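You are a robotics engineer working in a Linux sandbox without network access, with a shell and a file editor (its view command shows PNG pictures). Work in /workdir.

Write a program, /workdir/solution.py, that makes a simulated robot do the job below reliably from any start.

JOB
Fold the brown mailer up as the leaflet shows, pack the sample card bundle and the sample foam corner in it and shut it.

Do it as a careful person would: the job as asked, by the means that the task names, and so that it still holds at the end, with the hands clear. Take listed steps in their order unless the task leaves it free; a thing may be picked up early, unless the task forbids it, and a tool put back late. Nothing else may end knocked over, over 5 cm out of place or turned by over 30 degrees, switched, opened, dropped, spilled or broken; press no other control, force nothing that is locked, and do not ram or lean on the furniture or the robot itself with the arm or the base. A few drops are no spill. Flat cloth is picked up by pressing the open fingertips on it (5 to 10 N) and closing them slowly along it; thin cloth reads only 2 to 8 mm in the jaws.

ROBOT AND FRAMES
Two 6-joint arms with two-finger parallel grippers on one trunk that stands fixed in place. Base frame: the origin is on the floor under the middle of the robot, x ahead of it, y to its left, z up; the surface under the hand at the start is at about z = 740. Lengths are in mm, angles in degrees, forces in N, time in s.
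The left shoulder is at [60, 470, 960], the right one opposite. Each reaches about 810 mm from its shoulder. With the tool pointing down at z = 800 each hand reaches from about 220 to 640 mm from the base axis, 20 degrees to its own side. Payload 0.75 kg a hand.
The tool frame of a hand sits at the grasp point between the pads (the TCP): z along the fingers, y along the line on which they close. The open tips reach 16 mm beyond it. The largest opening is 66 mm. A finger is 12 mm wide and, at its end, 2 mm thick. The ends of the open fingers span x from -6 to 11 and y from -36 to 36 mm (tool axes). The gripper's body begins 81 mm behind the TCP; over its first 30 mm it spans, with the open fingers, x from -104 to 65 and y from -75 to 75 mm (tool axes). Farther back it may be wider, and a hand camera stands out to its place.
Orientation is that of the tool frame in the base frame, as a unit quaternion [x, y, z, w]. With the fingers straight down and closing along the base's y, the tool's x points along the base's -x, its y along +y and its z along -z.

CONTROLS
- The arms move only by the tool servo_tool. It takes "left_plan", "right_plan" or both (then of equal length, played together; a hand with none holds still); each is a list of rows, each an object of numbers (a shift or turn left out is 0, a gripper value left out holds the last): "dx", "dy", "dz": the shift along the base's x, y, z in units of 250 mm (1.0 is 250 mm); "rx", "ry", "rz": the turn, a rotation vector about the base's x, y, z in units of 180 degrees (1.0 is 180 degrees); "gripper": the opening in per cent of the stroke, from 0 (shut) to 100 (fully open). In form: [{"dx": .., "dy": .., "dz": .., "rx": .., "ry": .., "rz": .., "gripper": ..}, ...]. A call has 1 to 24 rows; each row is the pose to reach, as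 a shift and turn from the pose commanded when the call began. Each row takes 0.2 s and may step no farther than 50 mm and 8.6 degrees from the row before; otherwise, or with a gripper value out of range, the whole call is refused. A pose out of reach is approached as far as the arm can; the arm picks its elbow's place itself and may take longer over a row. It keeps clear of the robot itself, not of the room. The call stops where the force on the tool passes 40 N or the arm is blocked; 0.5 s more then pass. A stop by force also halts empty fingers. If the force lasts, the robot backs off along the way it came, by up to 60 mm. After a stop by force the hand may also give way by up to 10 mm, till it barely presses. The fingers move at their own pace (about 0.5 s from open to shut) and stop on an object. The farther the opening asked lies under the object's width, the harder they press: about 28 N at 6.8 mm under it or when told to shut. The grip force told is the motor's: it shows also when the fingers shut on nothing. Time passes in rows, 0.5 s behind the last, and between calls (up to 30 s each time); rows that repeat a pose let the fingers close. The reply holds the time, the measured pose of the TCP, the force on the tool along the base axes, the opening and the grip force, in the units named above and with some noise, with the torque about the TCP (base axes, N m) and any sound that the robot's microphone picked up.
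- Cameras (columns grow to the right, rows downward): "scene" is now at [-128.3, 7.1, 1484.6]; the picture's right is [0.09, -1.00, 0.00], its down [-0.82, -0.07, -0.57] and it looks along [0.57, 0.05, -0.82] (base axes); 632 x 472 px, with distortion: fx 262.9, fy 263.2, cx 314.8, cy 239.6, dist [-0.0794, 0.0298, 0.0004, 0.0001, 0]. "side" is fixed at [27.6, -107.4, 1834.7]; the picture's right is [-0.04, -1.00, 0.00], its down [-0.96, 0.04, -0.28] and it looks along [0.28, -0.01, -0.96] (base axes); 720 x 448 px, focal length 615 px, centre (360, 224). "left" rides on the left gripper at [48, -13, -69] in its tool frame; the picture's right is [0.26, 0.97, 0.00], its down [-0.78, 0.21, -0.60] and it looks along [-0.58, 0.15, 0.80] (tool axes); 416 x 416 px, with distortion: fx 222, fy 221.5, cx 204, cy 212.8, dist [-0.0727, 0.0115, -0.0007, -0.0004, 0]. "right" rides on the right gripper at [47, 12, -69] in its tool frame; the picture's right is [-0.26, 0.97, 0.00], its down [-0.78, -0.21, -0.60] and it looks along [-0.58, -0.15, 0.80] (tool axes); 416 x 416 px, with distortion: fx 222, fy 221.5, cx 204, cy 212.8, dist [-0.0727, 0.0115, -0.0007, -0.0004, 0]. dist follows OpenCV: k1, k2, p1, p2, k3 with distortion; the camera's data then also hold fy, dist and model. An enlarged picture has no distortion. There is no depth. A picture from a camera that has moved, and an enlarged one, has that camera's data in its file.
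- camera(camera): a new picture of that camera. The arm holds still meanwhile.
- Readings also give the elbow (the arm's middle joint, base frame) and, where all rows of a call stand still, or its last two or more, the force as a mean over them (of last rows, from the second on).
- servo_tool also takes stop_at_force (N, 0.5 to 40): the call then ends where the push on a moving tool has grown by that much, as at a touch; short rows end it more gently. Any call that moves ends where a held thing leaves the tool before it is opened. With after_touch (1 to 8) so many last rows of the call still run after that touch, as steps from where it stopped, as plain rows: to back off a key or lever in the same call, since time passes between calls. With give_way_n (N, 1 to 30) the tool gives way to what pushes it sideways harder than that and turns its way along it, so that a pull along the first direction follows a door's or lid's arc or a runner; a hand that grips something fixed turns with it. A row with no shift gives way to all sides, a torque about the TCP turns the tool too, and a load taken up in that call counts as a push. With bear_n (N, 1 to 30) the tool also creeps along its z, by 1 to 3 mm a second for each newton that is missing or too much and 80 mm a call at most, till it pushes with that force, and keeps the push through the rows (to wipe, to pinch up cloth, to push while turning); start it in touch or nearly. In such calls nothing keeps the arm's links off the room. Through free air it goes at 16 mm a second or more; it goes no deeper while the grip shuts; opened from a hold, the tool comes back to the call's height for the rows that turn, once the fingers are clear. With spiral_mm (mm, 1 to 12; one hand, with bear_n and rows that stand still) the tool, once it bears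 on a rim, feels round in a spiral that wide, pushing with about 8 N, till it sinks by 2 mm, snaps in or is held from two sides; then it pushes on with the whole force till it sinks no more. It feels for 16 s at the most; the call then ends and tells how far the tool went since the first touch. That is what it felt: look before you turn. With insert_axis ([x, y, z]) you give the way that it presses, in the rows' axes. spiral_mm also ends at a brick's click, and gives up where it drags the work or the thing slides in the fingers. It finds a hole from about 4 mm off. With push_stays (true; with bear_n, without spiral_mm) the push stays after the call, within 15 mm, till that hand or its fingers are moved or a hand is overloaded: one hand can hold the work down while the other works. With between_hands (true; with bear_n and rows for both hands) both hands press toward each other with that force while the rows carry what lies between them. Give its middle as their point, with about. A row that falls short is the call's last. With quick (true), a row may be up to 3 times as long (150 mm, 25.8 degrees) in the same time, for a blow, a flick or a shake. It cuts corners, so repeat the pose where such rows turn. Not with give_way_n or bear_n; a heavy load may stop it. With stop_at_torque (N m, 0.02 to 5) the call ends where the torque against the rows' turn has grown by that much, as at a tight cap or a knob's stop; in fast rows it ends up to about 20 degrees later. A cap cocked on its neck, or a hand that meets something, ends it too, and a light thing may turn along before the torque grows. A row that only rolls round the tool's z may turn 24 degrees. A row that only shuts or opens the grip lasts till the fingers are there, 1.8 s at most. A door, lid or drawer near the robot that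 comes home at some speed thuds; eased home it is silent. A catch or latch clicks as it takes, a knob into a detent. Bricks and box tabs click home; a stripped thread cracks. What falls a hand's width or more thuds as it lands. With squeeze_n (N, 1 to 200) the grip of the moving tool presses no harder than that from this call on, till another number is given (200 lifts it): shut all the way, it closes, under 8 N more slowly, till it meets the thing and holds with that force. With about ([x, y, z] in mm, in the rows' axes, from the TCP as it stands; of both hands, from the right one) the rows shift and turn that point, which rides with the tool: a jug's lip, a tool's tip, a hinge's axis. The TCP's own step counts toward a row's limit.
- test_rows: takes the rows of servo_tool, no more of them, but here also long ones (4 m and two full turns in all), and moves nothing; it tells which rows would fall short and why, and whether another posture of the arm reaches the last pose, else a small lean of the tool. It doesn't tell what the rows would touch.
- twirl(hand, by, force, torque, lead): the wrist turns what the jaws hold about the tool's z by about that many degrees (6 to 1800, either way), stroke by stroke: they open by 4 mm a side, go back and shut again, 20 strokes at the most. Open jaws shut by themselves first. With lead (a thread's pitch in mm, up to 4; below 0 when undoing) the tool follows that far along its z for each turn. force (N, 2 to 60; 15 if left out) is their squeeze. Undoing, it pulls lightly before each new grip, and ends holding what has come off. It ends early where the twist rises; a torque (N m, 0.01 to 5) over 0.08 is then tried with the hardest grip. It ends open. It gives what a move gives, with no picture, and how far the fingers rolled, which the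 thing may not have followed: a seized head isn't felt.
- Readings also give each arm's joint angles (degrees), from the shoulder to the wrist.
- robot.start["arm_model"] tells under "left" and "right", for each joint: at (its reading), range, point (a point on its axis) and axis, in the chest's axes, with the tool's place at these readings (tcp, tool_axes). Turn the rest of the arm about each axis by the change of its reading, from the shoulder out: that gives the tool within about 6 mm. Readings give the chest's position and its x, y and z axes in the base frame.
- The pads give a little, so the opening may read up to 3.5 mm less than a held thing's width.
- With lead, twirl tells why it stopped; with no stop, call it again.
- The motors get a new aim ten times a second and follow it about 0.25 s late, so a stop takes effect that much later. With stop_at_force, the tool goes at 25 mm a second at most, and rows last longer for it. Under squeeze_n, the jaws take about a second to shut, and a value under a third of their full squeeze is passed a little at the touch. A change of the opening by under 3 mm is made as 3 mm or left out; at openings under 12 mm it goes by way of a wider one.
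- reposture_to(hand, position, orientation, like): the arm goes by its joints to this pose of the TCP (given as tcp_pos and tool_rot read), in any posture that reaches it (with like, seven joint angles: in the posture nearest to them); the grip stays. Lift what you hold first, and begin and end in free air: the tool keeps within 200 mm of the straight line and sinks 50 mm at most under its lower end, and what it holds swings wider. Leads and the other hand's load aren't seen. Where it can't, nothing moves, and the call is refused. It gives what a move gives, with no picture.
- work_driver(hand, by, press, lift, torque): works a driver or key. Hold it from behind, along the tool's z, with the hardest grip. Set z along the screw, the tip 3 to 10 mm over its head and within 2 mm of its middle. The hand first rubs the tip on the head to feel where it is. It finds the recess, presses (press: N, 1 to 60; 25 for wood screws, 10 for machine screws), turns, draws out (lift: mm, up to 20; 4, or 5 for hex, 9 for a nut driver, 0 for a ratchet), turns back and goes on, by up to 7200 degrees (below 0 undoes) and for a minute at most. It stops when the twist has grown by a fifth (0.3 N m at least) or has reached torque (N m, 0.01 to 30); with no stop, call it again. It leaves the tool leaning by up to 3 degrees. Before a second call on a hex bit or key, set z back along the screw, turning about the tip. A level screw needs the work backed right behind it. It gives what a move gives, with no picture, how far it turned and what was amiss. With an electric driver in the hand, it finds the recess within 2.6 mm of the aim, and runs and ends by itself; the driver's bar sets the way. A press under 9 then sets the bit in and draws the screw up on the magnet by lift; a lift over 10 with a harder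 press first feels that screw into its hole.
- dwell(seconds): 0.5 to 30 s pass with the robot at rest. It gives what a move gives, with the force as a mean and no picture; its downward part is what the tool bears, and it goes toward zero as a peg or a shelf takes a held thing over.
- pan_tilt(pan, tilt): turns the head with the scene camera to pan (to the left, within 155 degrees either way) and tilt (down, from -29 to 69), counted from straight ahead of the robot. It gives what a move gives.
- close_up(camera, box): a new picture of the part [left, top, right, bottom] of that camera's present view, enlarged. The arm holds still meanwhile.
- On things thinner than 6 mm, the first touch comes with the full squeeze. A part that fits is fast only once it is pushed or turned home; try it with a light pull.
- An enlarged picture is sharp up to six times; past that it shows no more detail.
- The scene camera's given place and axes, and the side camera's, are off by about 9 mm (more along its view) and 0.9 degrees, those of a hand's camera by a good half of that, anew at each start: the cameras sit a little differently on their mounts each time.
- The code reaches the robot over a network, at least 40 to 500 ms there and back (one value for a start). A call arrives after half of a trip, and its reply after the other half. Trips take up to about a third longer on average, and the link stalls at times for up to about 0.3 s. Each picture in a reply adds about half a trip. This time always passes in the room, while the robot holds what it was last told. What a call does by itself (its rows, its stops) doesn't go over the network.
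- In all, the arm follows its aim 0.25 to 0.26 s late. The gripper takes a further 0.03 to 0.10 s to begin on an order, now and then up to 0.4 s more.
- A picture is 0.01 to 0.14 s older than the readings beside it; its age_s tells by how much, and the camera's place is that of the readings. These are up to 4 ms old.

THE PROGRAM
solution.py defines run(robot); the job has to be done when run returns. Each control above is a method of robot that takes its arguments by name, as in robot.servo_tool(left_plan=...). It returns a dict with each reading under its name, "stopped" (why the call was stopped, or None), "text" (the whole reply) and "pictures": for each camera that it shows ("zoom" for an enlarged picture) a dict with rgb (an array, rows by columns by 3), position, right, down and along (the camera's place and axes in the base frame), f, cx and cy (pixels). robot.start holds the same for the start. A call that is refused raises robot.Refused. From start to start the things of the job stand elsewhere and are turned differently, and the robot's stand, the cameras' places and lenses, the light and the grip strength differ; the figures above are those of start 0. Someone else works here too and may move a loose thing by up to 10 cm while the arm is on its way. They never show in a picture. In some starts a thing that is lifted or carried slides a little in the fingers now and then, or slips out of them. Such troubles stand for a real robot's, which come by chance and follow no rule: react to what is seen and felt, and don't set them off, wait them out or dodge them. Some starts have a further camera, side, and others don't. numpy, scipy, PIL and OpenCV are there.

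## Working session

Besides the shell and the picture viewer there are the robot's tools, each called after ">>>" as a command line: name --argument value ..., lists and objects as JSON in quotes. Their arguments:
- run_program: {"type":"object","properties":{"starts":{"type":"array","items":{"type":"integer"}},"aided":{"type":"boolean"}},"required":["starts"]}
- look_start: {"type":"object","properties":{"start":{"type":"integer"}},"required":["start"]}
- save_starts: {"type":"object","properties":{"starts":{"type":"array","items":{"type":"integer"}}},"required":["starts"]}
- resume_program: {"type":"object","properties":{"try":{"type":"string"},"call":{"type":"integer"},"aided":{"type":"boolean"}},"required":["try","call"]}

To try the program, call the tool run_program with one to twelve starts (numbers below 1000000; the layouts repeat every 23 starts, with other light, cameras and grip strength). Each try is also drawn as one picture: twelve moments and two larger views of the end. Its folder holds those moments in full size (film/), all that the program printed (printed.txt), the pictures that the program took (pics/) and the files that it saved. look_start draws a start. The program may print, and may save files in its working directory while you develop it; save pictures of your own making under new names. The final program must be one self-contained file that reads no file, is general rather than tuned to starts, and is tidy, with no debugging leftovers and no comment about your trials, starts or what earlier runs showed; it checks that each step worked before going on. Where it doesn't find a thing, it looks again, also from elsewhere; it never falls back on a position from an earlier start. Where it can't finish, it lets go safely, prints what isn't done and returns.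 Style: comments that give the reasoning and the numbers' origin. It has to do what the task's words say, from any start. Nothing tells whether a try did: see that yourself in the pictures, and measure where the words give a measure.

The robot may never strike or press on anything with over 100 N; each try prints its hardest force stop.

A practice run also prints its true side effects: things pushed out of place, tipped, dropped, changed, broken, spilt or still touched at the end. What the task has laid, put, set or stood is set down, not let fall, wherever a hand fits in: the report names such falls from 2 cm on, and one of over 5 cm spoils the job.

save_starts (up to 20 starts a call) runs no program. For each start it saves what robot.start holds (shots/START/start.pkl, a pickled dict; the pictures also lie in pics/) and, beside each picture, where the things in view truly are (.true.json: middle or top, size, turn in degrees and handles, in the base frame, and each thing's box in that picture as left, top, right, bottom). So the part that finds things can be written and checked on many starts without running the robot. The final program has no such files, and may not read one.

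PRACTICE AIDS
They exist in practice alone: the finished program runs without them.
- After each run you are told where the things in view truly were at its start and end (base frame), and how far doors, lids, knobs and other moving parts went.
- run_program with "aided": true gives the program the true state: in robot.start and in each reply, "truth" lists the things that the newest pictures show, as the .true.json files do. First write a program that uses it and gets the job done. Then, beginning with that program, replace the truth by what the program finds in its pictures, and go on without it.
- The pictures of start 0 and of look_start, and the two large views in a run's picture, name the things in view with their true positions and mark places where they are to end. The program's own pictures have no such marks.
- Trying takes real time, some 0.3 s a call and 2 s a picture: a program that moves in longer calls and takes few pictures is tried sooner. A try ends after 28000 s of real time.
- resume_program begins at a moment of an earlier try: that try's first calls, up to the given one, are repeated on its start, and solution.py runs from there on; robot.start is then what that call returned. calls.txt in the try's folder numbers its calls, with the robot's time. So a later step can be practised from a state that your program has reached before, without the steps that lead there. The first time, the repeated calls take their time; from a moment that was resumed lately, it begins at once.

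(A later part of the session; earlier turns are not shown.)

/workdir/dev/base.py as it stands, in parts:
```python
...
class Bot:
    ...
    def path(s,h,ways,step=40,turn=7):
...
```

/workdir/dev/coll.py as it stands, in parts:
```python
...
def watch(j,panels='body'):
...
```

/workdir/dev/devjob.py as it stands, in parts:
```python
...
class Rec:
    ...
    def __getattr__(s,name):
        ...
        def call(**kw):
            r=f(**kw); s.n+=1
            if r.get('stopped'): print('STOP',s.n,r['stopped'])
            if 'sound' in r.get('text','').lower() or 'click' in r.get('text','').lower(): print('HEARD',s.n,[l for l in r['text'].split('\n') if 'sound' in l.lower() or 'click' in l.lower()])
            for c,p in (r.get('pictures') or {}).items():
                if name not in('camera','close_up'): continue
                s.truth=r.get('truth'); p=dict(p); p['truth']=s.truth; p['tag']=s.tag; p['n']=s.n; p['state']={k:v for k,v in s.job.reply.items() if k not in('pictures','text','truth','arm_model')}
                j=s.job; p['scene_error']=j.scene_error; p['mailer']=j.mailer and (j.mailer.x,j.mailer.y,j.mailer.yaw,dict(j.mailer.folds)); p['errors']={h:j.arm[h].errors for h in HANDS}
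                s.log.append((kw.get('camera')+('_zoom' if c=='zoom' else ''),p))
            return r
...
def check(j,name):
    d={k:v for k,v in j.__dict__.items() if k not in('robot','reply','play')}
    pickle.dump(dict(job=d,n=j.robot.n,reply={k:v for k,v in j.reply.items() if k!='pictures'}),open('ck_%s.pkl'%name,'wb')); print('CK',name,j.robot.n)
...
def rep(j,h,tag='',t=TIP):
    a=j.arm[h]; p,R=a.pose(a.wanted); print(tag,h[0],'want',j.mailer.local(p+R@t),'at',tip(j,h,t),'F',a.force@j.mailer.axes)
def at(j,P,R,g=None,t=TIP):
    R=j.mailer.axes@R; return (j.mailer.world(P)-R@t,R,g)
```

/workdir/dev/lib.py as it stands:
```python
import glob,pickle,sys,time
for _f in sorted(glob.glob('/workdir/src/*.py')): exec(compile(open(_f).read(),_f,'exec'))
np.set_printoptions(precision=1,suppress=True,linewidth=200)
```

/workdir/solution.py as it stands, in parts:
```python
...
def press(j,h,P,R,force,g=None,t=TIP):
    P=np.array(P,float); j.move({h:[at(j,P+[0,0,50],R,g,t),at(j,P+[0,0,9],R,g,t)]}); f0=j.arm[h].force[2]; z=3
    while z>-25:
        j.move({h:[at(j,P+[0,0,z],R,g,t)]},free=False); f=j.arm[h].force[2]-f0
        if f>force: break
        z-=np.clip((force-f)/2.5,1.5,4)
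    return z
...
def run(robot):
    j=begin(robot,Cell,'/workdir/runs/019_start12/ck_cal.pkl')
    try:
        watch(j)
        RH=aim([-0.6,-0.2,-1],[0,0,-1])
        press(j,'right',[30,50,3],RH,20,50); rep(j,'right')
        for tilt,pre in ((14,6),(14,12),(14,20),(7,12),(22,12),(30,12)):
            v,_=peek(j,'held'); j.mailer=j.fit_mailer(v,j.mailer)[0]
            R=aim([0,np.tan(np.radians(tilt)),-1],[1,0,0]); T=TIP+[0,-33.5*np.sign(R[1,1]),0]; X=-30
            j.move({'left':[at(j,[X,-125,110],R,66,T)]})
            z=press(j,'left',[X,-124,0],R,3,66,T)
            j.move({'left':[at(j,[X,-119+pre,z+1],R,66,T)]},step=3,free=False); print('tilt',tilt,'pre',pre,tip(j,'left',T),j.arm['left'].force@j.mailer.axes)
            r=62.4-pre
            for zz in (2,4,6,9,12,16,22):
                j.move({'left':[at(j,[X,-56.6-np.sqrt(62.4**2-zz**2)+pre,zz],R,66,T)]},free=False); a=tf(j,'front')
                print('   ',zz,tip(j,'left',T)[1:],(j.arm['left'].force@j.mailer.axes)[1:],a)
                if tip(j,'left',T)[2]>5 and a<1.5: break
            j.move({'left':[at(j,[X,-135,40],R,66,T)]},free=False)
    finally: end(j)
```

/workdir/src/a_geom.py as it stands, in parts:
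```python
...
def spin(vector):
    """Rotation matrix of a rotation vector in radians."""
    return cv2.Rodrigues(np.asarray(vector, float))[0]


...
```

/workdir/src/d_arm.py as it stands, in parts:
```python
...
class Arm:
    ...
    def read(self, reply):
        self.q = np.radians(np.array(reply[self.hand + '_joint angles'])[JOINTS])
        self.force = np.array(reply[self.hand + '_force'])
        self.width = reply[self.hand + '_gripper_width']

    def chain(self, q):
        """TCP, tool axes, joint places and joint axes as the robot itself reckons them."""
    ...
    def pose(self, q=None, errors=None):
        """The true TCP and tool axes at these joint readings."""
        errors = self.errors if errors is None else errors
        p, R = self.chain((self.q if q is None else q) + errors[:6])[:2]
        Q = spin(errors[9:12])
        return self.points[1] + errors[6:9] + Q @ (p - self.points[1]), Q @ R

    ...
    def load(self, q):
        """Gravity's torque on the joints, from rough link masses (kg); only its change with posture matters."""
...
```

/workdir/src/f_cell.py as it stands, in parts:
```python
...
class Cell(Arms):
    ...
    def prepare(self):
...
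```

```bash
cd /workdir; cat >> dev/devjob.py <<'E'
class Dry:
    start=None; Refused=Exception
    def dwell(s,**k): return s.job.reply
def dry(j):
    def play(commands,**o):
        for h,p in commands.items():
            a=j.arm[h]; a.command=p[-1][0]; a.q=a.command+a.lag(a.command,0)
            for q,g in p:
                if g is not None: a.opening=a.width=g
            P,R=a.pose(); z=min((P+R@(TIP+[0,s*a.opening/2,0]))[2] for s in(-1,1)); a.force=np.array([0,0,3*max(0,2-z)])
        return True
    for a in j.arm.values(): a.friction=a.friction*0
    j.play=play; j.close_up=lambda *a,**k:None; j.picture=lambda *a,**k:None; j.mailer_view=lambda *a,**k:None
    j.fit_mailer=lambda v,g,*a,**k:(g,300,1.0); j.robot.robot.job=j; j.dry=True
_begin=begin
def begin(robot,cls,ck=None):
    j=_begin(robot,cls,ck)
    if isinstance(robot,Dry): dry(j)
    return j
E
cat > dev/dry.py <<'E'
import sys,os,runpy; sys.path.insert(0,'/workdir/dev')
import devjob
os.makedirs('/tmp/dry',exist_ok=True); os.chdir('/tmp/dry')
runpy.run_path('/workdir/solution.py')['run'](devjob.Dry())
E
sed -i 's/RH=aim(\[-0.6,-0.2,-1\],\[0,0,-1\])/RH=aim([-0.9,0.1,-1],[0,0,-1])/; s/\[30,50,3\]/[45,20,3]/' solution.py; python3 dev/dry.py | grep '!' | head -20
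```

```text
   ! press 5 r leaflet=10(rail);
   ! press 7 r leaflet=10(rail); r table=12(cam);
   ! press 7 r leaflet=10(rail); r table=9(cam); r cam:right outer=6;
   ! press 5 l lim=4(j5);
   ! press 7 l lim=3(j5);
   ! run 24 l lim=4(j5);
   ! run 27 l lim=5(j5);
   ! run 27 l lim=6(j5);
   ! run 27 l lim=7(j5);
   ! run 30 l lim=5(j5);
   ! press 5 l lim=4(j5);
   ! press 7 l lim=3(j5);
   ! run 24 l lim=4(j5);
   ! run 27 l lim=6(j5);
   ! run 27 l lim=7(j5);
   ! run 27 l lim=8(j5);
   ! run 30 l lim=5(j5);
   ! press 5 l lim=4(j5);
   ! press 7 l lim=3(j5);
   ! run 24 l lim=4(j5);Traceback (most recent call last):
  File "/workdir/dev/dry.py", line 4, in <module>
    runpy.run_path('/workdir/solution.py')['run'](devjob.Dry())
    ~~~~~~~~~~~~~~~~~~~~~~~~~~~~~~~~~~~~~~~~~~~~~^^^^^^^^^^^^^^
  File "/workdir/solution.py", line 23, in run
    z=press(j,'left',[X,-124,0],R,3,66,T)
  File "/workdir/solution.py", line 5, in press
    P=np.array(P,float); j.move({h:[at(j,P+[0,0,50],R,g,t),at(j,P+[0,0,9],R,g,t)]}); f0=j.arm[h].force[2]; z=3
                         ~~~~~~^^^^^^^^^^^^^^^^^^^^^^^^^^^^^^^^^^^^^^^^^^^^^^^^^^^^
  File "/workdir/src/d_arm.py", line 149, in move
    raise Failed(f'the {hand} arm does not reach {np.round(pose[0] + TABLE)}')
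lib.Failed: the left arm does not reach [291. 160. 847.]
```

```bash
cd /workdir; python3 - <<'E'
s=open('solution.py').read()
s=s.replace("RH=aim([-0.9,0.1,-1],[0,0,-1])","RH=aim([0.5,0.1,-1],[0,0,-1])").replace("press(j,'right',[45,20,3],RH,20,50); rep(j,'right')","press(j,'left',[60,100,3],RH,20,50); rep(j,'left')")
a=s.index("        for tilt,pre"); s=s[:a]+s[a:].replace("'left'","'right'").replace("X=-30","X=72")
open('solution.py','w').write(s)
E
python3 dev/dry.py | grep '!' | sort | uniq | head -20
```

```text
   ! press 5 l leaflet=-32(f+);
   ! press 5 r deck=-8(rail);
   ! press 5 r deck=3(rail);
   ! press 7 r deck=-0(rail);
   ! press 7 r deck=-1(rail);
   ! press 7 r deck=-11(rail);
   ! press 7 r deck=-12(rail);
   ! press 7 r deck=1(rail);
   ! run 24 r deck=-10(rail);
   ! run 24 r deck=2(rail);
   ! run 27 r deck=-0(rail);
   ! run 27 r deck=0(rail);
   ! run 27 r deck=3(rail);
   ! run 27 r deck=6(rail);
   ! run 27 r deck=7(rail);
   ! run 30 r deck=9(rail);
```

```bash
cd /workdir; sed -i 's/(7,12),(22,12),(30,12)/(7,12),(18,12)/; s/^        watch(j)/        #watch(j)/' solution.py
```

```text
(no output)
```

>>> resume_program --try "019_start12" --call 52 --aided true

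```text
start 12: the program ran to its end; ended at 190 s after 106 calls; force stops 0; side effects: sample box back is still touched; picture: runs/022_start12/film.png
truly, at the start (base frame, mm): brown mailer middle [387.0, 130.0, 741.0], turned -88.0 degrees; sample card bundle middle [391.0, 453.0, 748.0], turned 55.0 degrees; brown mailer inside top [391.0, 130.0, 743.0], turned -88.0 degrees; sample foam corner middle [531.0, -172.0, 748.0], turned 33.0 degrees; brown mailer right wall top middle [391.0, -30.0, 741.0], turned to 0.0 degrees (shut 90.0, open 0.0); brown mailer right inner wall middle [392.0, -64.0, 741.0], turned to 0.0 degrees (shut 90.0, open 0.0); brown mailer right outer wall middle [391.0, 5.0, 741.0], turned to -0.0 degrees (shut 90.0, open 0.0); brown mailer right front ear middle [304.0, 13.0, 741.0], turned to -0.0 degrees (shut 90.0, open 0.0); brown mailer right back ear middle [477.0, 18.0, 741.0], turned to 0.0 degrees (shut 90.0, open 0.0); brown mailer front wall middle [300.0, 128.0, 741.0], turned to 0.0 degrees (shut 90.0, open 0.0); brown mailer back wall middle [475.0, 132.0, 741.0], turned to -0.0 degrees (shut 90.0, open 0.0); brown mailer left wall top middle [383.0, 290.0, 741.0], turned to 0.0 degrees (shut 90.0, open 0.0); brown mailer left outer wall middle [384.0, 255.0, 741.0], turned to -0.0 degrees (shut 90.0, open 0.0); brown mailer left inner wall middle [382.0, 324.0, 741.0], turned to 0.0 degrees (shut 90.0, open 0.0); brown mailer left front ear middle [298.0, 243.0, 741.0], turned to -0.0 degrees (shut 90.0, open 0.0); brown mailer right lid wing middle [565.0, 30.0, 741.0], turned to 0.0 degrees (shut 90.0, open 0.0)
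truly, at the end (base frame, mm): brown mailer middle [401.0, 123.0, 742.0], turned -91.0 degrees; sample card bundle middle [391.0, 453.0, 748.0], turned 55.0 degrees; brown mailer inside top [405.0, 123.0, 743.0], turned -91.0 degrees; sample foam corner middle [531.0, -172.0, 748.0], turned 33.0 degrees; brown mailer back wall middle [490.0, 121.0, 741.0], turned to -0.0 degrees (shut 90.0, open 0.0); brown mailer right back ear middle [486.0, 6.0, 742.0], turned to 0.0 degrees (shut 90.0, open 0.0); brown mailer right front ear middle [313.0, 10.0, 742.0], turned to -0.0 degrees (shut 90.0, open 0.0); brown mailer right lid wing middle [574.0, 14.0, 742.0], turned to 0.0 degrees (shut 90.0, open 0.0); brown mailer front wall middle [314.0, 125.0, 742.0], turned to 0.8 degrees (shut 90.0, open 0.0); brown mailer lid middle [576.0, 120.0, 741.0], turned to 0.0 degrees (shut 90.0, open 0.0); brown mailer right outer wall middle [399.0, -2.0, 742.0], turned to 0.5 degrees (shut 90.0, open 0.0); brown mailer right wall top middle [398.0, -37.0, 742.0], turned to -0.0 degrees (shut 90.0, open 0.0); brown mailer tuck flap middle [659.0, 118.0, 741.0], turned to -0.0 degrees (shut 90.0, open 0.0); brown mailer left back ear middle [490.0, 236.0, 742.0], turned to 0.0 degrees (shut 90.0, open 0.0); brown mailer right inner wall middle [398.0, -71.0, 742.0], turned to -0.0 degrees (shut 90.0, open 0.0); brown mailer left lid wing middle [578.0, 225.0, 742.0], turned to 0.0 degrees (shut 90.0, open 0.0)
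truly, parts that move: brown mailer right wall top turns from 90 (shut) to 0 (open) degrees: 0 at the start, 0 to 0 on the way, -0 at the end; brown mailer right inner wall turns from 90 (shut) to 0 (open) degrees: 0 at the start, 0 to 0 on the way, -0 at the end; brown mailer right outer wall turns from 90 (shut) to 0 (open) degrees: -0 at the start, -0 to 0.5 on the way, 0.5 at the end; brown mailer right front ear turns from 90 (shut) to 0 (open) degrees: -0 at the start, -0 to -0 on the way, -0 at the end; brown mailer right back ear turns from 90 (shut) to 0 (open) degrees: 0 at the start, 0 to 0 on the way, 0 at the end; brown mailer front wall turns from 90 (shut) to 0 (open) degrees: 0 at the start, 0 to 0.8 on the way, 0.8 at the end; brown mailer back wall turns from 90 (shut) to 0 (open) degrees: -0 at the start, -0 to 2.3 on the way, -0 at the end; brown mailer left wall top turns from 90 (shut) to 0 (open) degrees: 0 at the start, 0 to 0 on the way, 0 at the end
 l want [ 60.  100.  -20.6] at [ 68.3 108.3   7.5] F [-7.6 -7.2 19.7]
held |  [393.0, 122.0, -88.0, 0]
tilt 14 pre 6 [  67.9 -118.9    0.5] [ 4.4 -3.4  1.5]
    2 [-117.6    1. ] [-1.5  0.1] -0.0
    4 [-117.6    1. ] [-1.  -1.1] -0.0
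    6 [-117.7    2. ] [-1.2 -1.9] -0.0
    9 [-117.8    2. ] [-1.2 -0.3] -0.0
    12 [-118.     3.4] [-0.6 -1.5] -0.0
    16 [-110.8    7.3] [ 0.4 -1.7] -0.0
held |  [395.0, 121.0, -89.0, 0]
tilt 14 pre 12 [  67.5 -118.9    0.4] [ 6.6 -5.4  3.5]
    2 [-118.8    0.4] [-3.7  2. ] -0.0
    4 [-117.9    1.4] [-2.1 -0.6] -0.0
    6 [-118.     2.3] [-3.7 -0.7] -0.0
    9 [-118.4    2.8] [-1.6 -1. ] -0.0
    12 [-118.3    4.3] [-3.  -1.5] -0.0
    16 [-117.7    5.7] [-2.2 -1.1] 0.0
held |  [398.0, 122.0, -89.0, 0]
tilt 14 pre 20 [  63.8 -118.6    0.7] [ 4.7 -6.6  4.4]
    2 [-118.9    3.1] [-6.5 -0.3] -0.0
    4 [-117.8    3.1] [-4.1 -1.9] -0.0
    6 [-117.9    3.1] [-4.8 -1.8] -0.0
    9 [-117.8    4.1] [-3.6 -1.4] -0.0
    12 [-118.5    5. ] [-3.3 -1.6] -0.0
held |  [401.0, 123.0, -91.0, 0]
tilt 7 pre 12 [  66.  -119.9    2.2] [ 2.  -3.9  1.5]
    2 [-119.2    5.7] [-4.4 -0.3] 0.5
held |  [401.0, 123.0, -91.0, 0]
tilt 18 pre 12 [  67.8 -119.8    0.7] [ 5.7 -4.6  3.3]
    2 [-119.8    0.7] [-2.8 -0.2] 0.4
    4 [-119.1    1.2] [-3.2 -1.1] 0.4
    6 [-119.3    1.2] [-2.2 -1.8] 0.4
    9 [-119.1    4.1] [-2.8 -1.7] 0.4
    12 [-119.5    3. ] [-1.8 -1.5] 0.4
    16 [-119.     8.5] [-2.1 -1.9] 0.4
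```

```bash
cd /workdir; ls runs/*/rec.pkl; cat > dev/t7.py <<'E'
import pickle,numpy as np,glob
np.set_printoptions(precision=3,suppress=True,linewidth=200)
for f in sorted(glob.glob('/workdir/runs/*/rec.pkl'))[-4:]:
  r=pickle.load(open(f,'rb'))
  for h in ('left','right'):
    D=[x for x in r if x['h']==h and 'J' in x]
    if len(D)<15: continue
    tau=np.array([x['J'].T@np.r_[np.array(x['F'])/1000,np.array(x['T'])/1] *1 for x in D])
    e=np.array([x['q']-x['qc'] for x in D]); g=np.array([x['g'] for x in D]); s=np.array([x['s'] for x in D]); o=[]
    for k in range(6):
        A=np.c_[e[:,k],g[:,k],np.ones(len(D)),s[:,k]]; c=np.linalg.lstsq(A,tau[:,k],rcond=None)[0]; o.append([c[0],c[1],c[3],np.std(tau[:,k]-A@c),np.std(tau[:,k]),np.mean(g[:,k])])
    print(f[-22:],h,len(D)); print(np.array(o).T)
E
python3 dev/t7.py
```

```text
runs/007_start12/rec.pkl
runs/008_start12/rec.pkl
runs/009_start12/rec.pkl
runs/010_start12/rec.pkl
runs/011_start12/rec.pkl
runs/012_start12/rec.pkl
runs/013_start12/rec.pkl
runs/014_start12/rec.pkl
runs/015_start12/rec.pkl
runs/016_start12/rec.pkl
runs/016_start3/rec.pkl
ns/014_start12/rec.pkl right 20
[[  91.569  237.014  102.488   35.235   70.146    2.509]
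 [  -0.      -0.572   -1.491   -1.021   -0.246 1087.349]
 [   0.557    2.825    0.136    0.261    0.137    0.047]
 [   0.354    0.587    0.495    0.146    0.537    0.034]
 [   1.316    1.05     0.945    0.372    0.635    0.045]
 [   0.       8.844    3.549   -0.21     0.032   -0.   ]]
ns/015_start12/rec.pkl left 28
[[  66.107  144.394   45.853   -6.786    8.789    0.38 ]
 [  -0.       0.477    0.453   -1.491    2.787 2767.737]
 [   0.311    1.175   -0.015    0.021    0.035   -0.004]
 [   0.252    0.445    0.291    0.076    0.241    0.027]
 [   0.368    0.638    0.519    0.09     0.257    0.028]
 [   0.       6.327    2.743    0.061    0.153   -0.   ]]
ns/016_start12/rec.pkl left 26
[[  2.566   6.289  12.998   3.448 -34.8    -0.832]
 [ -0.     -0.011  -0.316   0.048   0.703   3.986]
 [ -0.066   0.045  -0.479   0.048   0.058  -0.023]
 [  0.204   0.205   0.173   0.112   0.29    0.03 ]
 [  0.217   0.209   0.605   0.117   0.368   0.034]
 [  0.      6.611   3.452  -0.086   0.006  -0.   ]]
ns/016_start12/rec.pkl right 26
[[13.057 -7.197 19.021  4.482 27.559 -0.297]
 [-0.     0.049  0.177  0.022  0.419 27.83 ]
 [ 0.014 -0.164 -0.311  0.042  0.371 -0.021]
 [ 0.349  0.334  0.456  0.104  0.452  0.016]
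 [ 0.352  0.36   0.683  0.106  0.545  0.025]
 [ 0.     9.021  4.009 -0.017  0.096 -0.   ]]
uns/016_start3/rec.pkl left 26
[[ -3.576  25.417   0.119   0.17  -17.434   0.317]
 [  0.      0.01    0.118   0.193   0.495  31.13 ]
 [  0.052   0.229  -0.537  -0.004   0.239  -0.013]
 [  0.241   0.209   0.232   0.078   0.33    0.017]
 [  0.248   0.252   0.579   0.086   0.457   0.025]
 [  0.      7.699   3.73   -0.077   0.04   -0.   ]]
uns/016_start3/rec.pkl right 26
[[ 37.116 -28.807  39.047  -2.138 -58.523  -0.12 ]
 [ -0.      0.062  -0.381   0.344   2.301  -0.525]
 [  0.107  -0.347  -0.229  -0.018  -0.043  -0.012]
 [  0.224   0.313   0.346   0.07    0.417   0.022]
 [  0.242   0.34    0.704   0.084   0.547   0.025]
 [  0.      7.947   3.719  -0.045   0.028   0.   ]]
```

```bash
cd /workdir; python3 - <<'E'
s=open('dev/devjob.py').read()
s=s.replace("            r=f(**kw); s.n+=1\n","            r=f(**kw); s.n+=1\n")
s+='''
def trace(j):
    move=j.move; j.robot.moves=[]
    def wrapped(ways,**o):
        q0={h:j.arm[h].q for h in ways}; ok=move(ways,**o)
        for h in ways:
            a=j.arm[h]; p,R,pts,ax=a.chain(a.q)
            j.robot.moves.append(dict(h=h,q=a.q,q0=q0[h],qc=a.command,want=a.wanted,s=a.heading,g=a.load(a.q),F=a.force,T=np.array(j.reply.get(h+'_wrist_torque',[0,0,0])),free=o.get('free',True),J=np.r_[np.cross(ax,p-pts).T,ax.T],R=R,tag=j.robot.tag,fr=a.friction,n=j.robot.n))
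        return ok
    j.move=wrapped
def end(j):
    pickle.dump(j.robot.log,open('log.pkl','wb')); pickle.dump(j.robot.__dict__.get('moves',[]),open('moves.pkl','wb'))
'''
s=s.replace("not in('robot','reply','play')","not in('robot','reply','play','move')")
open('dev/devjob.py','w').write(s)
E
cat > solution.py <<'E'
import sys; sys.path.insert(0,'/workdir/dev')
from devjob import *
from coll import *
def run(robot):
    j=begin(robot,Cell,isinstance(robot,Dry) and '/workdir/runs/019_start12/ck_cal.pkl')
    try:
        trace(j)
        if not isinstance(robot,Dry): j.prepare()
        else: watch(j,None)
        rng=np.random.default_rng(0)
        for h in HANDS:
            s=SIDE[h]; a=j.arm[h]
            for P,R in (([-s*30,0,3],aim([-s*.6,0,-1],[0,0,-1])),([s*70,0,3],aim([0,0,-1],[0,-1,0])),([s*200,0,3],aim([0,0,-1],[0,-1,0]))):
                P=np.array(P,float); j.robot.tag='air'
                try:
                    j.move({h:[at(j,P+[0,0,120],R,0)]})
                    for k in range(7): j.move({h:[at(j,P+[0,0,50]+rng.uniform(-25,25,3),R@spin(rng.uniform(-.06,.06,3)))]})
                except Failed as e: print(e); continue
                j.move({h:[at(j,P+[0,0,10],R)]}); j.robot.tag='press'
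                for d in ([0,0,-3],[0,0,-8],[0,0,-14],[0,0,-20],[7,0,-20],[-7,0,-20],[0,0,-20],[0,7,-20],[0,-7,-20],[0,0,-20],[0,0,-10]): j.move({h:[at(j,P+d,R)]},free=False)
                j.robot.tag='air'; j.move({h:[at(j,P+[0,0,120],R)]})
            j.move({h:[(REST[h],DOWN,OPEN)]})
    finally: end(j)
E
python3 dev/dry.py
```

```text
the right arm does not reach [391. 153. 878.]
the right arm does not reach [395.  59. 879.]
   ! wrapped 69 r leaflet=-8(d405);
   ! wrapped 69 r leaflet=-4(d405);
   ! wrapped 69 r leaflet=-17(d405);
   ! wrapped 69 r leaflet=-9(d405);
   ! wrapped 69 r leaflet=-27(d405);
   ! wrapped 69 r leaflet=3(d405);
   ! wrapped 69 r leaflet=7(d405);
   ! wrapped 69 r leaflet=-29(d405);
   ! wrapped 69 r leaflet=-18(d405);
   ! wrapped 69 r leaflet=-8(d405);
   ! wrapped 69 r leaflet=-15(d405);
   ! wrapped 69 r leaflet=-1(d405);
   ! wrapped 69 r leaflet=-8(d405);
   ! wrapped 69 r leaflet=3(d405);
```

>>> run_program --starts '[7,16]'

```text
start 7: the program ran to its end; ended at 221 s after 180 calls; force stops 12, the hardest at 53 N; side effects: none; picture: runs/023_start7/film.png
truly, at the start (base frame, mm): brown mailer middle [323.0, 23.0, 741.0], turned -92.0 degrees; sample card bundle middle [466.0, 232.0, 748.0], turned 36.0 degrees; brown mailer inside top [327.0, 23.0, 743.0], turned -92.0 degrees; sample foam corner middle [463.0, -242.0, 748.0], turned -61.0 degrees; brown mailer right wall top middle [316.0, -137.0, 741.0], turned to 0.0 degrees (shut 90.0, open 0.0); brown mailer right inner wall middle [315.0, -171.0, 741.0], turned to 0.0 degrees (shut 90.0, open 0.0); brown mailer right outer wall middle [318.0, -102.0, 741.0], turned to -0.0 degrees (shut 90.0, open 0.0); brown mailer right back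 ear middle [405.0, -95.0, 741.0], turned to 0.0 degrees (shut 90.0, open 0.0); brown mailer right front ear middle [232.0, -88.0, 741.0], turned to -0.0 degrees (shut 90.0, open 0.0); brown mailer left outer wall middle [327.0, 148.0, 741.0], turned to -0.0 degrees (shut 90.0, open 0.0); brown mailer left wall top middle [329.0, 183.0, 741.0], turned to 0.0 degrees (shut 90.0, open 0.0); brown mailer left inner wall middle [330.0, 217.0, 741.0], turned to 0.0 degrees (shut 90.0, open 0.0); brown mailer left front ear middle [240.0, 141.0, 741.0], turned to -0.0 degrees (shut 90.0, open 0.0); brown mailer left back ear middle [414.0, 135.0, 741.0], turned to 0.0 degrees (shut 90.0, open 0.0); brown mailer right lid wing middle [493.0, -89.0, 741.0], turned to 0.0 degrees (shut 90.0, open 0.0); brown mailer back wall middle [411.0, 20.0, 741.0], turned to -0.0 degrees (shut 90.0, open 0.0)
truly, at the end (base frame, mm): brown mailer middle [352.0, 22.0, 742.0], turned -92.0 degrees; sample card bundle middle [466.0, 232.0, 748.0], turned 36.0 degrees; brown mailer inside top [356.0, 22.0, 743.0], turned -92.0 degrees; sample foam corner middle [463.0, -242.0, 748.0], turned -61.0 degrees; brown mailer left inner wall middle [360.0, 216.0, 742.0], turned to 0.1 degrees (shut 90.0, open 0.0); brown mailer left wall top middle [359.0, 182.0, 742.0], turned to -0.1 degrees (shut 90.0, open 0.0); brown mailer right inner wall middle [343.0, -172.0, 742.0], turned to 0.2 degrees (shut 90.0, open 0.0); brown mailer left front ear middle [270.0, 141.0, 742.0], turned to 0.0 degrees (shut 90.0, open 0.0); brown mailer left outer wall middle [357.0, 147.0, 742.0], turned to 0.0 degrees (shut 90.0, open 0.0); brown mailer right wall top middle [345.0, -138.0, 742.0], turned to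 -0.2 degrees (shut 90.0, open 0.0); brown mailer right outer wall middle [346.0, -103.0, 742.0], turned to 0.0 degrees (shut 90.0, open 0.0); brown mailer left back ear middle [443.0, 133.0, 742.0], turned to 0.0 degrees (shut 90.0, open 0.0); brown mailer right front ear middle [260.0, -89.0, 742.0], turned to 0.0 degrees (shut 90.0, open 0.0); brown mailer right back ear middle [433.0, -97.0, 742.0], turned to 0.0 degrees (shut 90.0, open 0.0); brown mailer left lid wing middle [531.0, 120.0, 742.0], turned to 0.0 degrees (shut 90.0, open 0.0); brown mailer front wall middle [264.0, 26.0, 742.0], turned to 0.0 degrees (shut 90.0, open 0.0)
truly, parts that move: brown mailer right wall top turns from 90 (shut) to 0 (open) degrees: 0 at the start, -0.3 to 0 on the way, -0.2 at the end; brown mailer right inner wall turns from 90 (shut) to 0 (open) degrees: 0 at the start, 0 to 0.3 on the way, 0.2 at the end; brown mailer right outer wall turns from 90 (shut) to 0 (open) degrees: -0 at the start, -0 to 0.1 on the way, 0 at the end; brown mailer right back ear turns from 90 (shut) to 0 (open) degrees: 0 at the start, 0 to 0 on the way, 0 at the end; brown mailer right front ear turns from 90 (shut) to 0 (open) degrees: -0 at the start, -0 to -0 on the way, 0 at the end; brown mailer left outer wall turns from 90 (shut) to 0 (open) degrees: -0 at the start, -0 to 0.1 on the way, 0 at the end; brown mailer left wall top turns from 90 (shut) to 0 (open) degrees: 0 at the start, -0.1 to 0 on the way, -0.1 at the end; brown mailer left inner wall turns from 90 (shut) to 0 (open) degrees: 0 at the start, 0 to 0.1 on the way, 0.1 at the end
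STOP 107 stopped in row 1 (left hand): the force on the tool passed its limit at 48 N (the readings are from after the stop); the commanded pose is now the measured one
STOP 108 stopped in row 1 (left hand): the force on the tool passed its limit at 44 N (the readings are from after the stop); the commanded pose is now the measured one
STOP 109 stopped in row 1 (left hand): the force on the tool passed its limit at 46 N (the readings are from after the stop); the commanded pose is now the measured one
STOP 110 stopped in row 1 (left hand): the force on the tool passed its limit at 52 N (the readings are from after the stop); the commanded pose is now the measured one
STOP 111 stopped in row 1 (left hand): the force on the tool passed its limit at 43 N (the readings are from after the stop); the commanded pose is now the measured one
STOP 112 stopped in row 1 (left hand): the force on the tool passed its limit at 53 N (the readings are from after the stop); the commanded pose is now the measured one
STOP 113 stopped in row 1 (left hand): the force on the tool passed its limit at 47 N (the readings are from after the stop); the commanded pose is now the measured one
STOP 171 stopped in row 1 (right hand): the force on the tool passed its limit at 43 N (the readings are from after the stop); the commanded pose is now the measured one
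STOP 172 stopped in row 1 (right hand): the force on the tool passed its limit at 44 N (the readings are from after the stop); the commanded pose is now the measured one
STOP 173 stopped in row 1 (right hand): the force on the tool passed its limit at 41 N (the readings are from after the stop); the commanded pose is now the measured one
STOP 174 stopped in row 1 (right hand): the force on the tool passed its limit at 45 N (the readings are from after the stop); the commanded pose is now the measured one
STOP 175 stopped in row 1 (right hand): the force on the tool passed its limit at 40 N (the readings are from after the stop); the commanded pose is now the measured one

start 16: the program ran to its end; ended at 188 s after 180 calls; force stops 12, the hardest at 50 N; side effects: none; picture: runs/023_start16/film.png
truly, at the start (base frame, mm): brown mailer middle [325.0, -21.0, 741.0], turned -80.0 degrees; sample card bundle middle [371.0, 244.0, 748.0], turned -78.0 degrees; brown mailer inside top [329.0, -20.0, 743.0], turned -80.0 degrees; sample foam corner middle [410.0, -340.0, 748.0], turned -62.0 degrees; brown mailer right wall top middle [354.0, -178.0, 741.0], turned to 0.0 degrees (shut 90.0, open 0.0); brown mailer right inner wall middle [360.0, -212.0, 741.0], turned to 0.0 degrees (shut 90.0, open 0.0); brown mailer right outer wall middle [348.0, -144.0, 741.0], turned to -0.0 degrees (shut 90.0, open 0.0); brown mailer right back ear middle [431.0, -118.0, 741.0], turned to 0.0 degrees (shut 90.0, open 0.0); brown mailer right front ear middle [261.0, -150.0, 741.0], turned to -0.0 degrees (shut 90.0, open 0.0); brown mailer right lid wing middle [516.0, -93.0, 741.0], turned to 0.0 degrees (shut 90.0, open 0.0); brown mailer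 back wall middle [412.0, -5.0, 741.0], turned to -0.0 degrees (shut 90.0, open 0.0); brown mailer front wall middle [239.0, -37.0, 741.0], turned to 0.0 degrees (shut 90.0, open 0.0); brown mailer left outer wall middle [303.0, 102.0, 741.0], turned to -0.0 degrees (shut 90.0, open 0.0); brown mailer left wall top middle [296.0, 136.0, 741.0], turned to 0.0 degrees (shut 90.0, open 0.0); brown mailer left inner wall middle [290.0, 170.0, 741.0], turned to 0.0 degrees (shut 90.0, open 0.0); brown mailer left back ear middle [390.0, 108.0, 741.0], turned to 0.0 degrees (shut 90.0, open 0.0)
truly, at the end (base frame, mm): brown mailer middle [352.0, -19.0, 742.0], turned -80.0 degrees; sample card bundle middle [371.0, 244.0, 748.0], turned -78.0 degrees; brown mailer inside top [356.0, -18.0, 743.0], turned -80.0 degrees; sample foam corner middle [410.0, -340.0, 748.0], turned -62.0 degrees; brown mailer right inner wall middle [385.0, -210.0, 742.0], turned to 0.2 degrees (shut 90.0, open 0.0); brown mailer left inner wall middle [318.0, 172.0, 742.0], turned to 0.0 degrees (shut 90.0, open 0.0); brown mailer right wall top middle [380.0, -177.0, 742.0], turned to -0.2 degrees (shut 90.0, open 0.0); brown mailer right front ear middle [286.0, -147.0, 742.0], turned to 0.0 degrees (shut 90.0, open 0.0); brown mailer left wall top middle [324.0, 138.0, 742.0], turned to -0.0 degrees (shut 90.0, open 0.0); brown mailer right outer wall middle [374.0, -142.0, 742.0], turned to 0.0 degrees (shut 90.0, open 0.0); brown mailer left outer wall middle [330.0, 104.0, 742.0], turned to 0.0 degrees (shut 90.0, open 0.0); brown mailer left back ear middle [417.0, 109.0, 742.0], turned to 0.0 degrees (shut 90.0, open 0.0); brown mailer left front ear middle [247.0, 79.0, 742.0],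 turned to 0.0 degrees (shut 90.0, open 0.0); brown mailer right back ear middle [457.0, -117.0, 742.0], turned to 0.0 degrees (shut 90.0, open 0.0); brown mailer left lid wing middle [506.0, 115.0, 742.0], turned to 0.0 degrees (shut 90.0, open 0.0); brown mailer front wall middle [265.0, -34.0, 742.0], turned to 0.1 degrees (shut 90.0, open 0.0)
truly, parts that move: brown mailer right wall top turns from 90 (shut) to 0 (open) degrees: 0 at the start, -0.3 to 0 on the way, -0.2 at the end; brown mailer right inner wall turns from 90 (shut) to 0 (open) degrees: 0 at the start, 0 to 0.3 on the way, 0.2 at the end; brown mailer right outer wall turns from 90 (shut) to 0 (open) degrees: -0 at the start, -0 to 0.1 on the way, 0 at the end; brown mailer right back ear turns from 90 (shut) to 0 (open) degrees: 0 at the start, 0 to 0 on the way, 0 at the end; brown mailer right front ear turns from 90 (shut) to 0 (open) degrees: -0 at the start, -0 to -0 on the way, 0 at the end; brown mailer right lid wing turns from 90 (shut) to 0 (open) degrees: 0 at the start, 0 to 0 on the way, 0 at the end; brown mailer back wall turns from 90 (shut) to 0 (open) degrees: -0 at the start, -0 to -0 on the way, -0 at the end; brown mailer front wall turns from 90 (shut) to 0 (open) degrees: 0 at the start, 0 to 0.1 on the way, 0.1 at the end
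STOP 107 stopped in row 1 (left hand): the force on the tool passed its limit at 42 N (the readings are from after the stop); the commanded pose is now the measured one
STOP 108 stopped in row 1 (left hand): the force on the tool passed its limit at 46 N (the readings are from after the stop); the commanded pose is now the measured one
STOP 109 stopped in row 1 (left hand): the force on the tool passed its limit at 44 N (the readings are from after the stop); the commanded pose is now the measured one
STOP 110 stopped in row 1 (left hand): the force on the tool passed its limit at 40 N (the readings are from after the stop); the commanded pose is now the measured one
STOP 111 stopped in row 1 (left hand): the force on the tool passed its limit at 44 N (the readings are from after the stop); the commanded pose is now the measured one
STOP 112 stopped in row 1 (left hand): the force on the tool passed its limit at 44 N (the readings are from after the stop); the commanded pose is now the measured one
STOP 113 stopped in row 1 (left hand): the force on the tool passed its limit at 40 N (the readings are from after the stop); the commanded pose is now the measured one
STOP 171 stopped in row 1 (right hand): the force on the tool passed its limit at 43 N (the readings are from after the stop); the commanded pose is now the measured one
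STOP 172 stopped in row 1 (right hand): the force on the tool passed its limit at 50 N (the readings are from after the stop); the commanded pose is now the measured one
STOP 173 stopped in row 1 (right hand): the force on the tool passed its limit at 41 N (the readings are from after the stop); the commanded pose is now the measured one
STOP 174 stopped in row 1 (right hand): the force on the tool passed its limit at 48 N (the readings are from after the stop); the commanded pose is now the measured one
STOP 175 stopped in row 1 (right hand): the force on the tool passed its limit at 40 N (the readings are from after the stop); the commanded pose is now the measured one
```

```bash
cd /workdir; cat > dev/t8.py <<'E'
import pickle,numpy as np
np.set_printoptions(precision=2,suppress=True,linewidth=200)
for st in (7,16):
  r=pickle.load(open('/workdir/runs/023_start%d/moves.pkl'%st,'rb'))
  for h in ('left','right'):
    D=[x for x in r if x['h']==h]; A_=lambda k,D:np.array([x[k] for x in D])
    air=[x for x in D if x['free']]; e=np.degrees(A_('q',air)-A_('qc',air)); g=A_('g',air); s=A_('s',air); mv=np.degrees(abs(A_('q',air)-A_('q0',air)))>0.3
    print(st,h,'wiggle fr',np.degrees(D[-1]['fr']),'err',np.degrees((A_('q',air)-A_('want',air)).std(0)),'tip err',np.array([x['J'][:3]@(x['q']-x['want']) for x in air]).std(0))
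    for k in range(6):
        m=mv[:,k]; X=np.c_[np.ones(len(e)),g[:,k],-s[:,k],-s[:,k]*abs(g[:,k])]; c=np.linalg.lstsq(X[m],e[m,k],rcond=1e-4)[0]
        c0=np.linalg.lstsq(X[m,:3],e[m,k],rcond=1e-4)[0]
        P=[x for x in D if not x['free'] and abs(x['q']-x['want']).max()>0]; tau=np.array([x['J'][:3].T@x['F']/1000 for x in P])[:,k]; gp=A_('g',P)[:,k]
        d=np.degrees(A_('q',P)-A_('qc',P))[:,k]-c[0]-c[1]*gp; cc=(d@tau)/(tau@tau+1e-9)
        print('  j%d'%k,c,'res %.2f (const fr %.2f)'%((e[m,k]-X[m]@c).std(),(e[m,k]-X[m,:3]@c0).std()),'g %.1f..%.1f'%(g[:,k].min(),g[:,k].max()),'deg/Nm %.2f res %.2f tau %.1f'%(cc,(d-cc*tau).std(),abs(tau).max()))
E
python3 dev/t8.py
```

```text
7 left wiggle fr [0.4  0.42 0.55 0.13 0.2  0.47] err [0.3  0.46 0.25 0.33 0.27 0.31] tip err [2.33 1.35 3.42]
  j0 [-0.    0.    0.19  0.  ] res 0.14 (const fr 0.14) g 0.0..0.0 deg/Nm 0.87 res 0.33 tau 1.0
  j1 [ 0.63  0.06 -0.07  0.1 ] res 0.18 (const fr 0.21) g 3.2..9.3 deg/Nm 0.27 res 0.33 tau 11.7
  j2 [-0.32  0.26  0.96 -0.13] res 0.24 (const fr 0.24) g 2.6..4.2 deg/Nm 0.28 res 0.31 tau 5.9
  j3 [-0.01  0.74  0.22  0.04] res 0.26 (const fr 0.26) g -0.4..0.3 deg/Nm 0.47 res 0.39 tau 0.9
  j4 [-0.07  0.5   0.21  0.23] res 0.25 (const fr 0.25) g -0.1..0.2 deg/Nm 0.53 res 0.39 tau 3.6
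  j5 [  -0.07 -765.07    0.37  130.89] res 0.29 (const fr 0.29) g -0.0..0.0 deg/Nm 34.46 res 0.61 tau 0.0
7 right wiggle fr [0.32 0.17 0.33 0.17 0.2  0.37] err [0.25 0.77 0.49 0.32 0.32 0.34] tip err [2.42 2.23 5.94]
  j0 [-0.29  0.    0.18  0.  ] res 0.20 (const fr 0.20) g 0.0..0.0 deg/Nm 0.66 res 0.24 tau 1.8
  j1 [-0.08  0.16 -0.1   0.11] res 0.23 (const fr 0.26) g 3.2..9.8 deg/Nm 0.27 res 0.35 tau 14.2
  j2 [0.4  0.04 0.42 0.05] res 0.33 (const fr 0.33) g 2.7..4.3 deg/Nm 0.26 res 0.32 tau 6.3
  j3 [ 0.09 -0.11  0.22  0.59] res 0.29 (const fr 0.29) g -0.4..0.3 deg/Nm 1.63 res 0.34 tau 0.8
  j4 [-0.2   1.35  0.25 -0.62] res 0.26 (const fr 0.27) g -0.1..0.3 deg/Nm 0.53 res 0.37 tau 3.2
  j5 [-0.32  0.    0.43  0.  ] res 0.34 (const fr 0.34) g -0.0..0.0 deg/Nm 712.13 res 0.54 tau 0.0
16 left wiggle fr [0.25 0.27 0.4  0.2  0.1  0.27] err [0.24 0.57 0.36 0.26 0.32 0.35] tip err [2.03 1.34 4.64]
  j0 [0.03 0.   0.29 0.  ] res 0.22 (const fr 0.22) g 0.0..0.0 deg/Nm 0.76 res 0.25 tau 0.9
  j1 [0.48 0.07 0.13 0.07] res 0.19 (const fr 0.21) g 3.2..9.8 deg/Nm 0.25 res 0.42 tau 11.3
  j2 [-0.78  0.35  0.86 -0.09] res 0.27 (const fr 0.27) g 2.7..4.3 deg/Nm 0.30 res 0.36 tau 6.2
  j3 [-0.03  0.81  0.24  0.26] res 0.19 (const fr 0.19) g -0.4..0.3 deg/Nm 0.04 res 0.37 tau 0.5
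  j4 [ 0.07  0.23  0.27 -0.23] res 0.21 (const fr 0.21) g -0.1..0.3 deg/Nm 0.55 res 0.31 tau 3.1
  j5 [   0.05 -198.4     0.4    90.87] res 0.31 (const fr 0.30) g -0.0..0.0 deg/Nm -25.17 res 0.49 tau 0.0
16 right wiggle fr [0.25 0.38 0.5  0.2  0.12 0.35] err [0.21 0.5  0.23 0.19 0.26 0.28] tip err [1.46 1.3  3.88]
  j0 [0.03 0.   0.28 0.  ] res 0.22 (const fr 0.22) g 0.0..0.0 deg/Nm 0.74 res 0.29 tau 1.3
  j1 [0.5  0.08 0.17 0.08] res 0.13 (const fr 0.15) g 3.2..9.6 deg/Nm 0.25 res 0.36 tau 13.5
  j2 [-1.62  0.53  0.33  0.03] res 0.28 (const fr 0.28) g 2.8..4.2 deg/Nm 0.26 res 0.38 tau 6.4
  j3 [-0.15  0.29  0.25 -0.21] res 0.17 (const fr 0.17) g -0.4..0.3 deg/Nm 0.75 res 0.35 tau 1.2
  j4 [ 0.1  -0.53  0.28 -1.27] res 0.29 (const fr 0.30) g -0.1..0.2 deg/Nm 0.58 res 0.39 tau 2.5
  j5 [  -0.05 -136.14    0.37  -53.43] res 0.28 (const fr 0.28) g -0.0..0.0 deg/Nm -34.47 res 0.54 tau 0.0
```

```bash
cd /workdir; ls; ls src dev; wc -l src/*.py dev/*.py solution.py; cat solution.py
```

```text
dev
mont.py
pics
runs
shots
solution.py
src
start0
v
dev:
__pycache__
an1.py
base.py
coll.py
ctl.py
devjob.py
dry.py
kin.py
lib.py
rect.py
see.py
show.py
t1.py
t2.py
t3.py
t4.py
t5.py
t6.py
t7.py
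t8.py
vis.py

src:
a_geom.py
b_model.py
c_vision.py
d_arm.py
e_find.py
f_cell.py
   49 src/a_geom.py
   79 src/b_model.py
  156 src/c_vision.py
  198 src/d_arm.py
   45 src/e_find.py
  132 src/f_cell.py
   17 dev/an1.py
   74 dev/base.py
   77 dev/coll.py
   90 dev/ctl.py
   81 dev/devjob.py
    4 dev/dry.py
   27 dev/kin.py
    3 dev/lib.py
   18 dev/rect.py
   76 dev/see.py
   13 dev/show.py
   18 dev/t1.py
   29 dev/t2.py
   14 dev/t3.py
   35 dev/t4.py
   18 dev/t5.py
    5 dev/t6.py
   12 dev/t7.py
   14 dev/t8.py
   12 dev/vis.py
   34 solution.py
 1330 total
import sys; sys.path.insert(0,'/workdir/dev')
from devjob import *
from coll import *
def tf(j,n,P=(0,-60,30)):
    j.close_up(j.mailer.world(np.array(P)+110*np.array([[1,0,0],[-1,0,0],[0,1,0],[0,-1,0]]))); return tfolds(j.robot.truth).get(n,np.nan)
def run(robot):
    j=begin(robot,Cell)
    try:
        trace(j); j.prepare(); check(j,'cal'); watch(j)
        RH=aim([-0.8,0,-1],[0,0,-1]); PH=np.array([65,-5,3.5])
        j.move({'right':[at(j,PH+[60,0,100],RH,0),at(j,PH+[0,0,12],RH)]}); j.move({'right':[at(j,PH,RH),at(j,PH,RH,F=[0,0,-20])]},step=4); rep(j,'right')
        h='left'
        def st(tag): print('  ',tag,tip(j,h,T),j.arm[h].force@j.mailer.axes,tf(j,'front'),tpose(j.robot.truth))
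        for pre in (5,8):
            v,_=peek(j,'held'); j.mailer=j.fit_mailer(v,j.mailer)[0]
            R=aim([0,0.25,-1],[-1,0,0]); T=TIP+[0,-33.5*np.sign(R[1,1]),0]; X=-35
            j.move({h:[at(j,[X,-125,110],R,66,T),at(j,[X,-125,12],R,66,T)]})
            j.move({h:[at(j,[X,-125,0],R,66,T),at(j,[X,-124,0],R,66,T,[0,0,-3])]},step=4); st('down')
            j.move({h:[at(j,[X,-118,0],R,66,T,[0,3,-2]),at(j,[X,-118,0],R,66,T,[0,pre,-1])]},step=2); st('pre')
            def arc(a):
                a=np.radians(a); u=np.array([0,-np.cos(a),np.sin(a)]); t=np.array([0,np.sin(a),np.cos(a)])
                return at(j,np.array([X,-56.6,0.5])+61.5*u,R,66,T,-pre*u+min(2.5,a*10)*t)
            for a in (2,5,9,14,20,28,38):
                j.move({h:[arc(a)]},step=3); st(a); f=tfolds(j.robot.truth).get('front',0)
                if a>=14 and f<2: break
            else: break
            j.move({h:[at(j,[X,-135,40],R,66,T)]},free=False)
        def push(a):
            j.move({h:[at(j,[X,-56.6-38/np.tan(np.radians(a))-1.5,38],R,66,T)]},step=6,free=False)
        for a in (70,90,110,120):
            push(a); st('push%d'%a); push(42); st('off')
            if a==90: j.robot.dwell(seconds=30); st('30s')
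        j.robot.dwell(seconds=30); j.robot.dwell(seconds=30); st('60s')
    finally: end(j)
```

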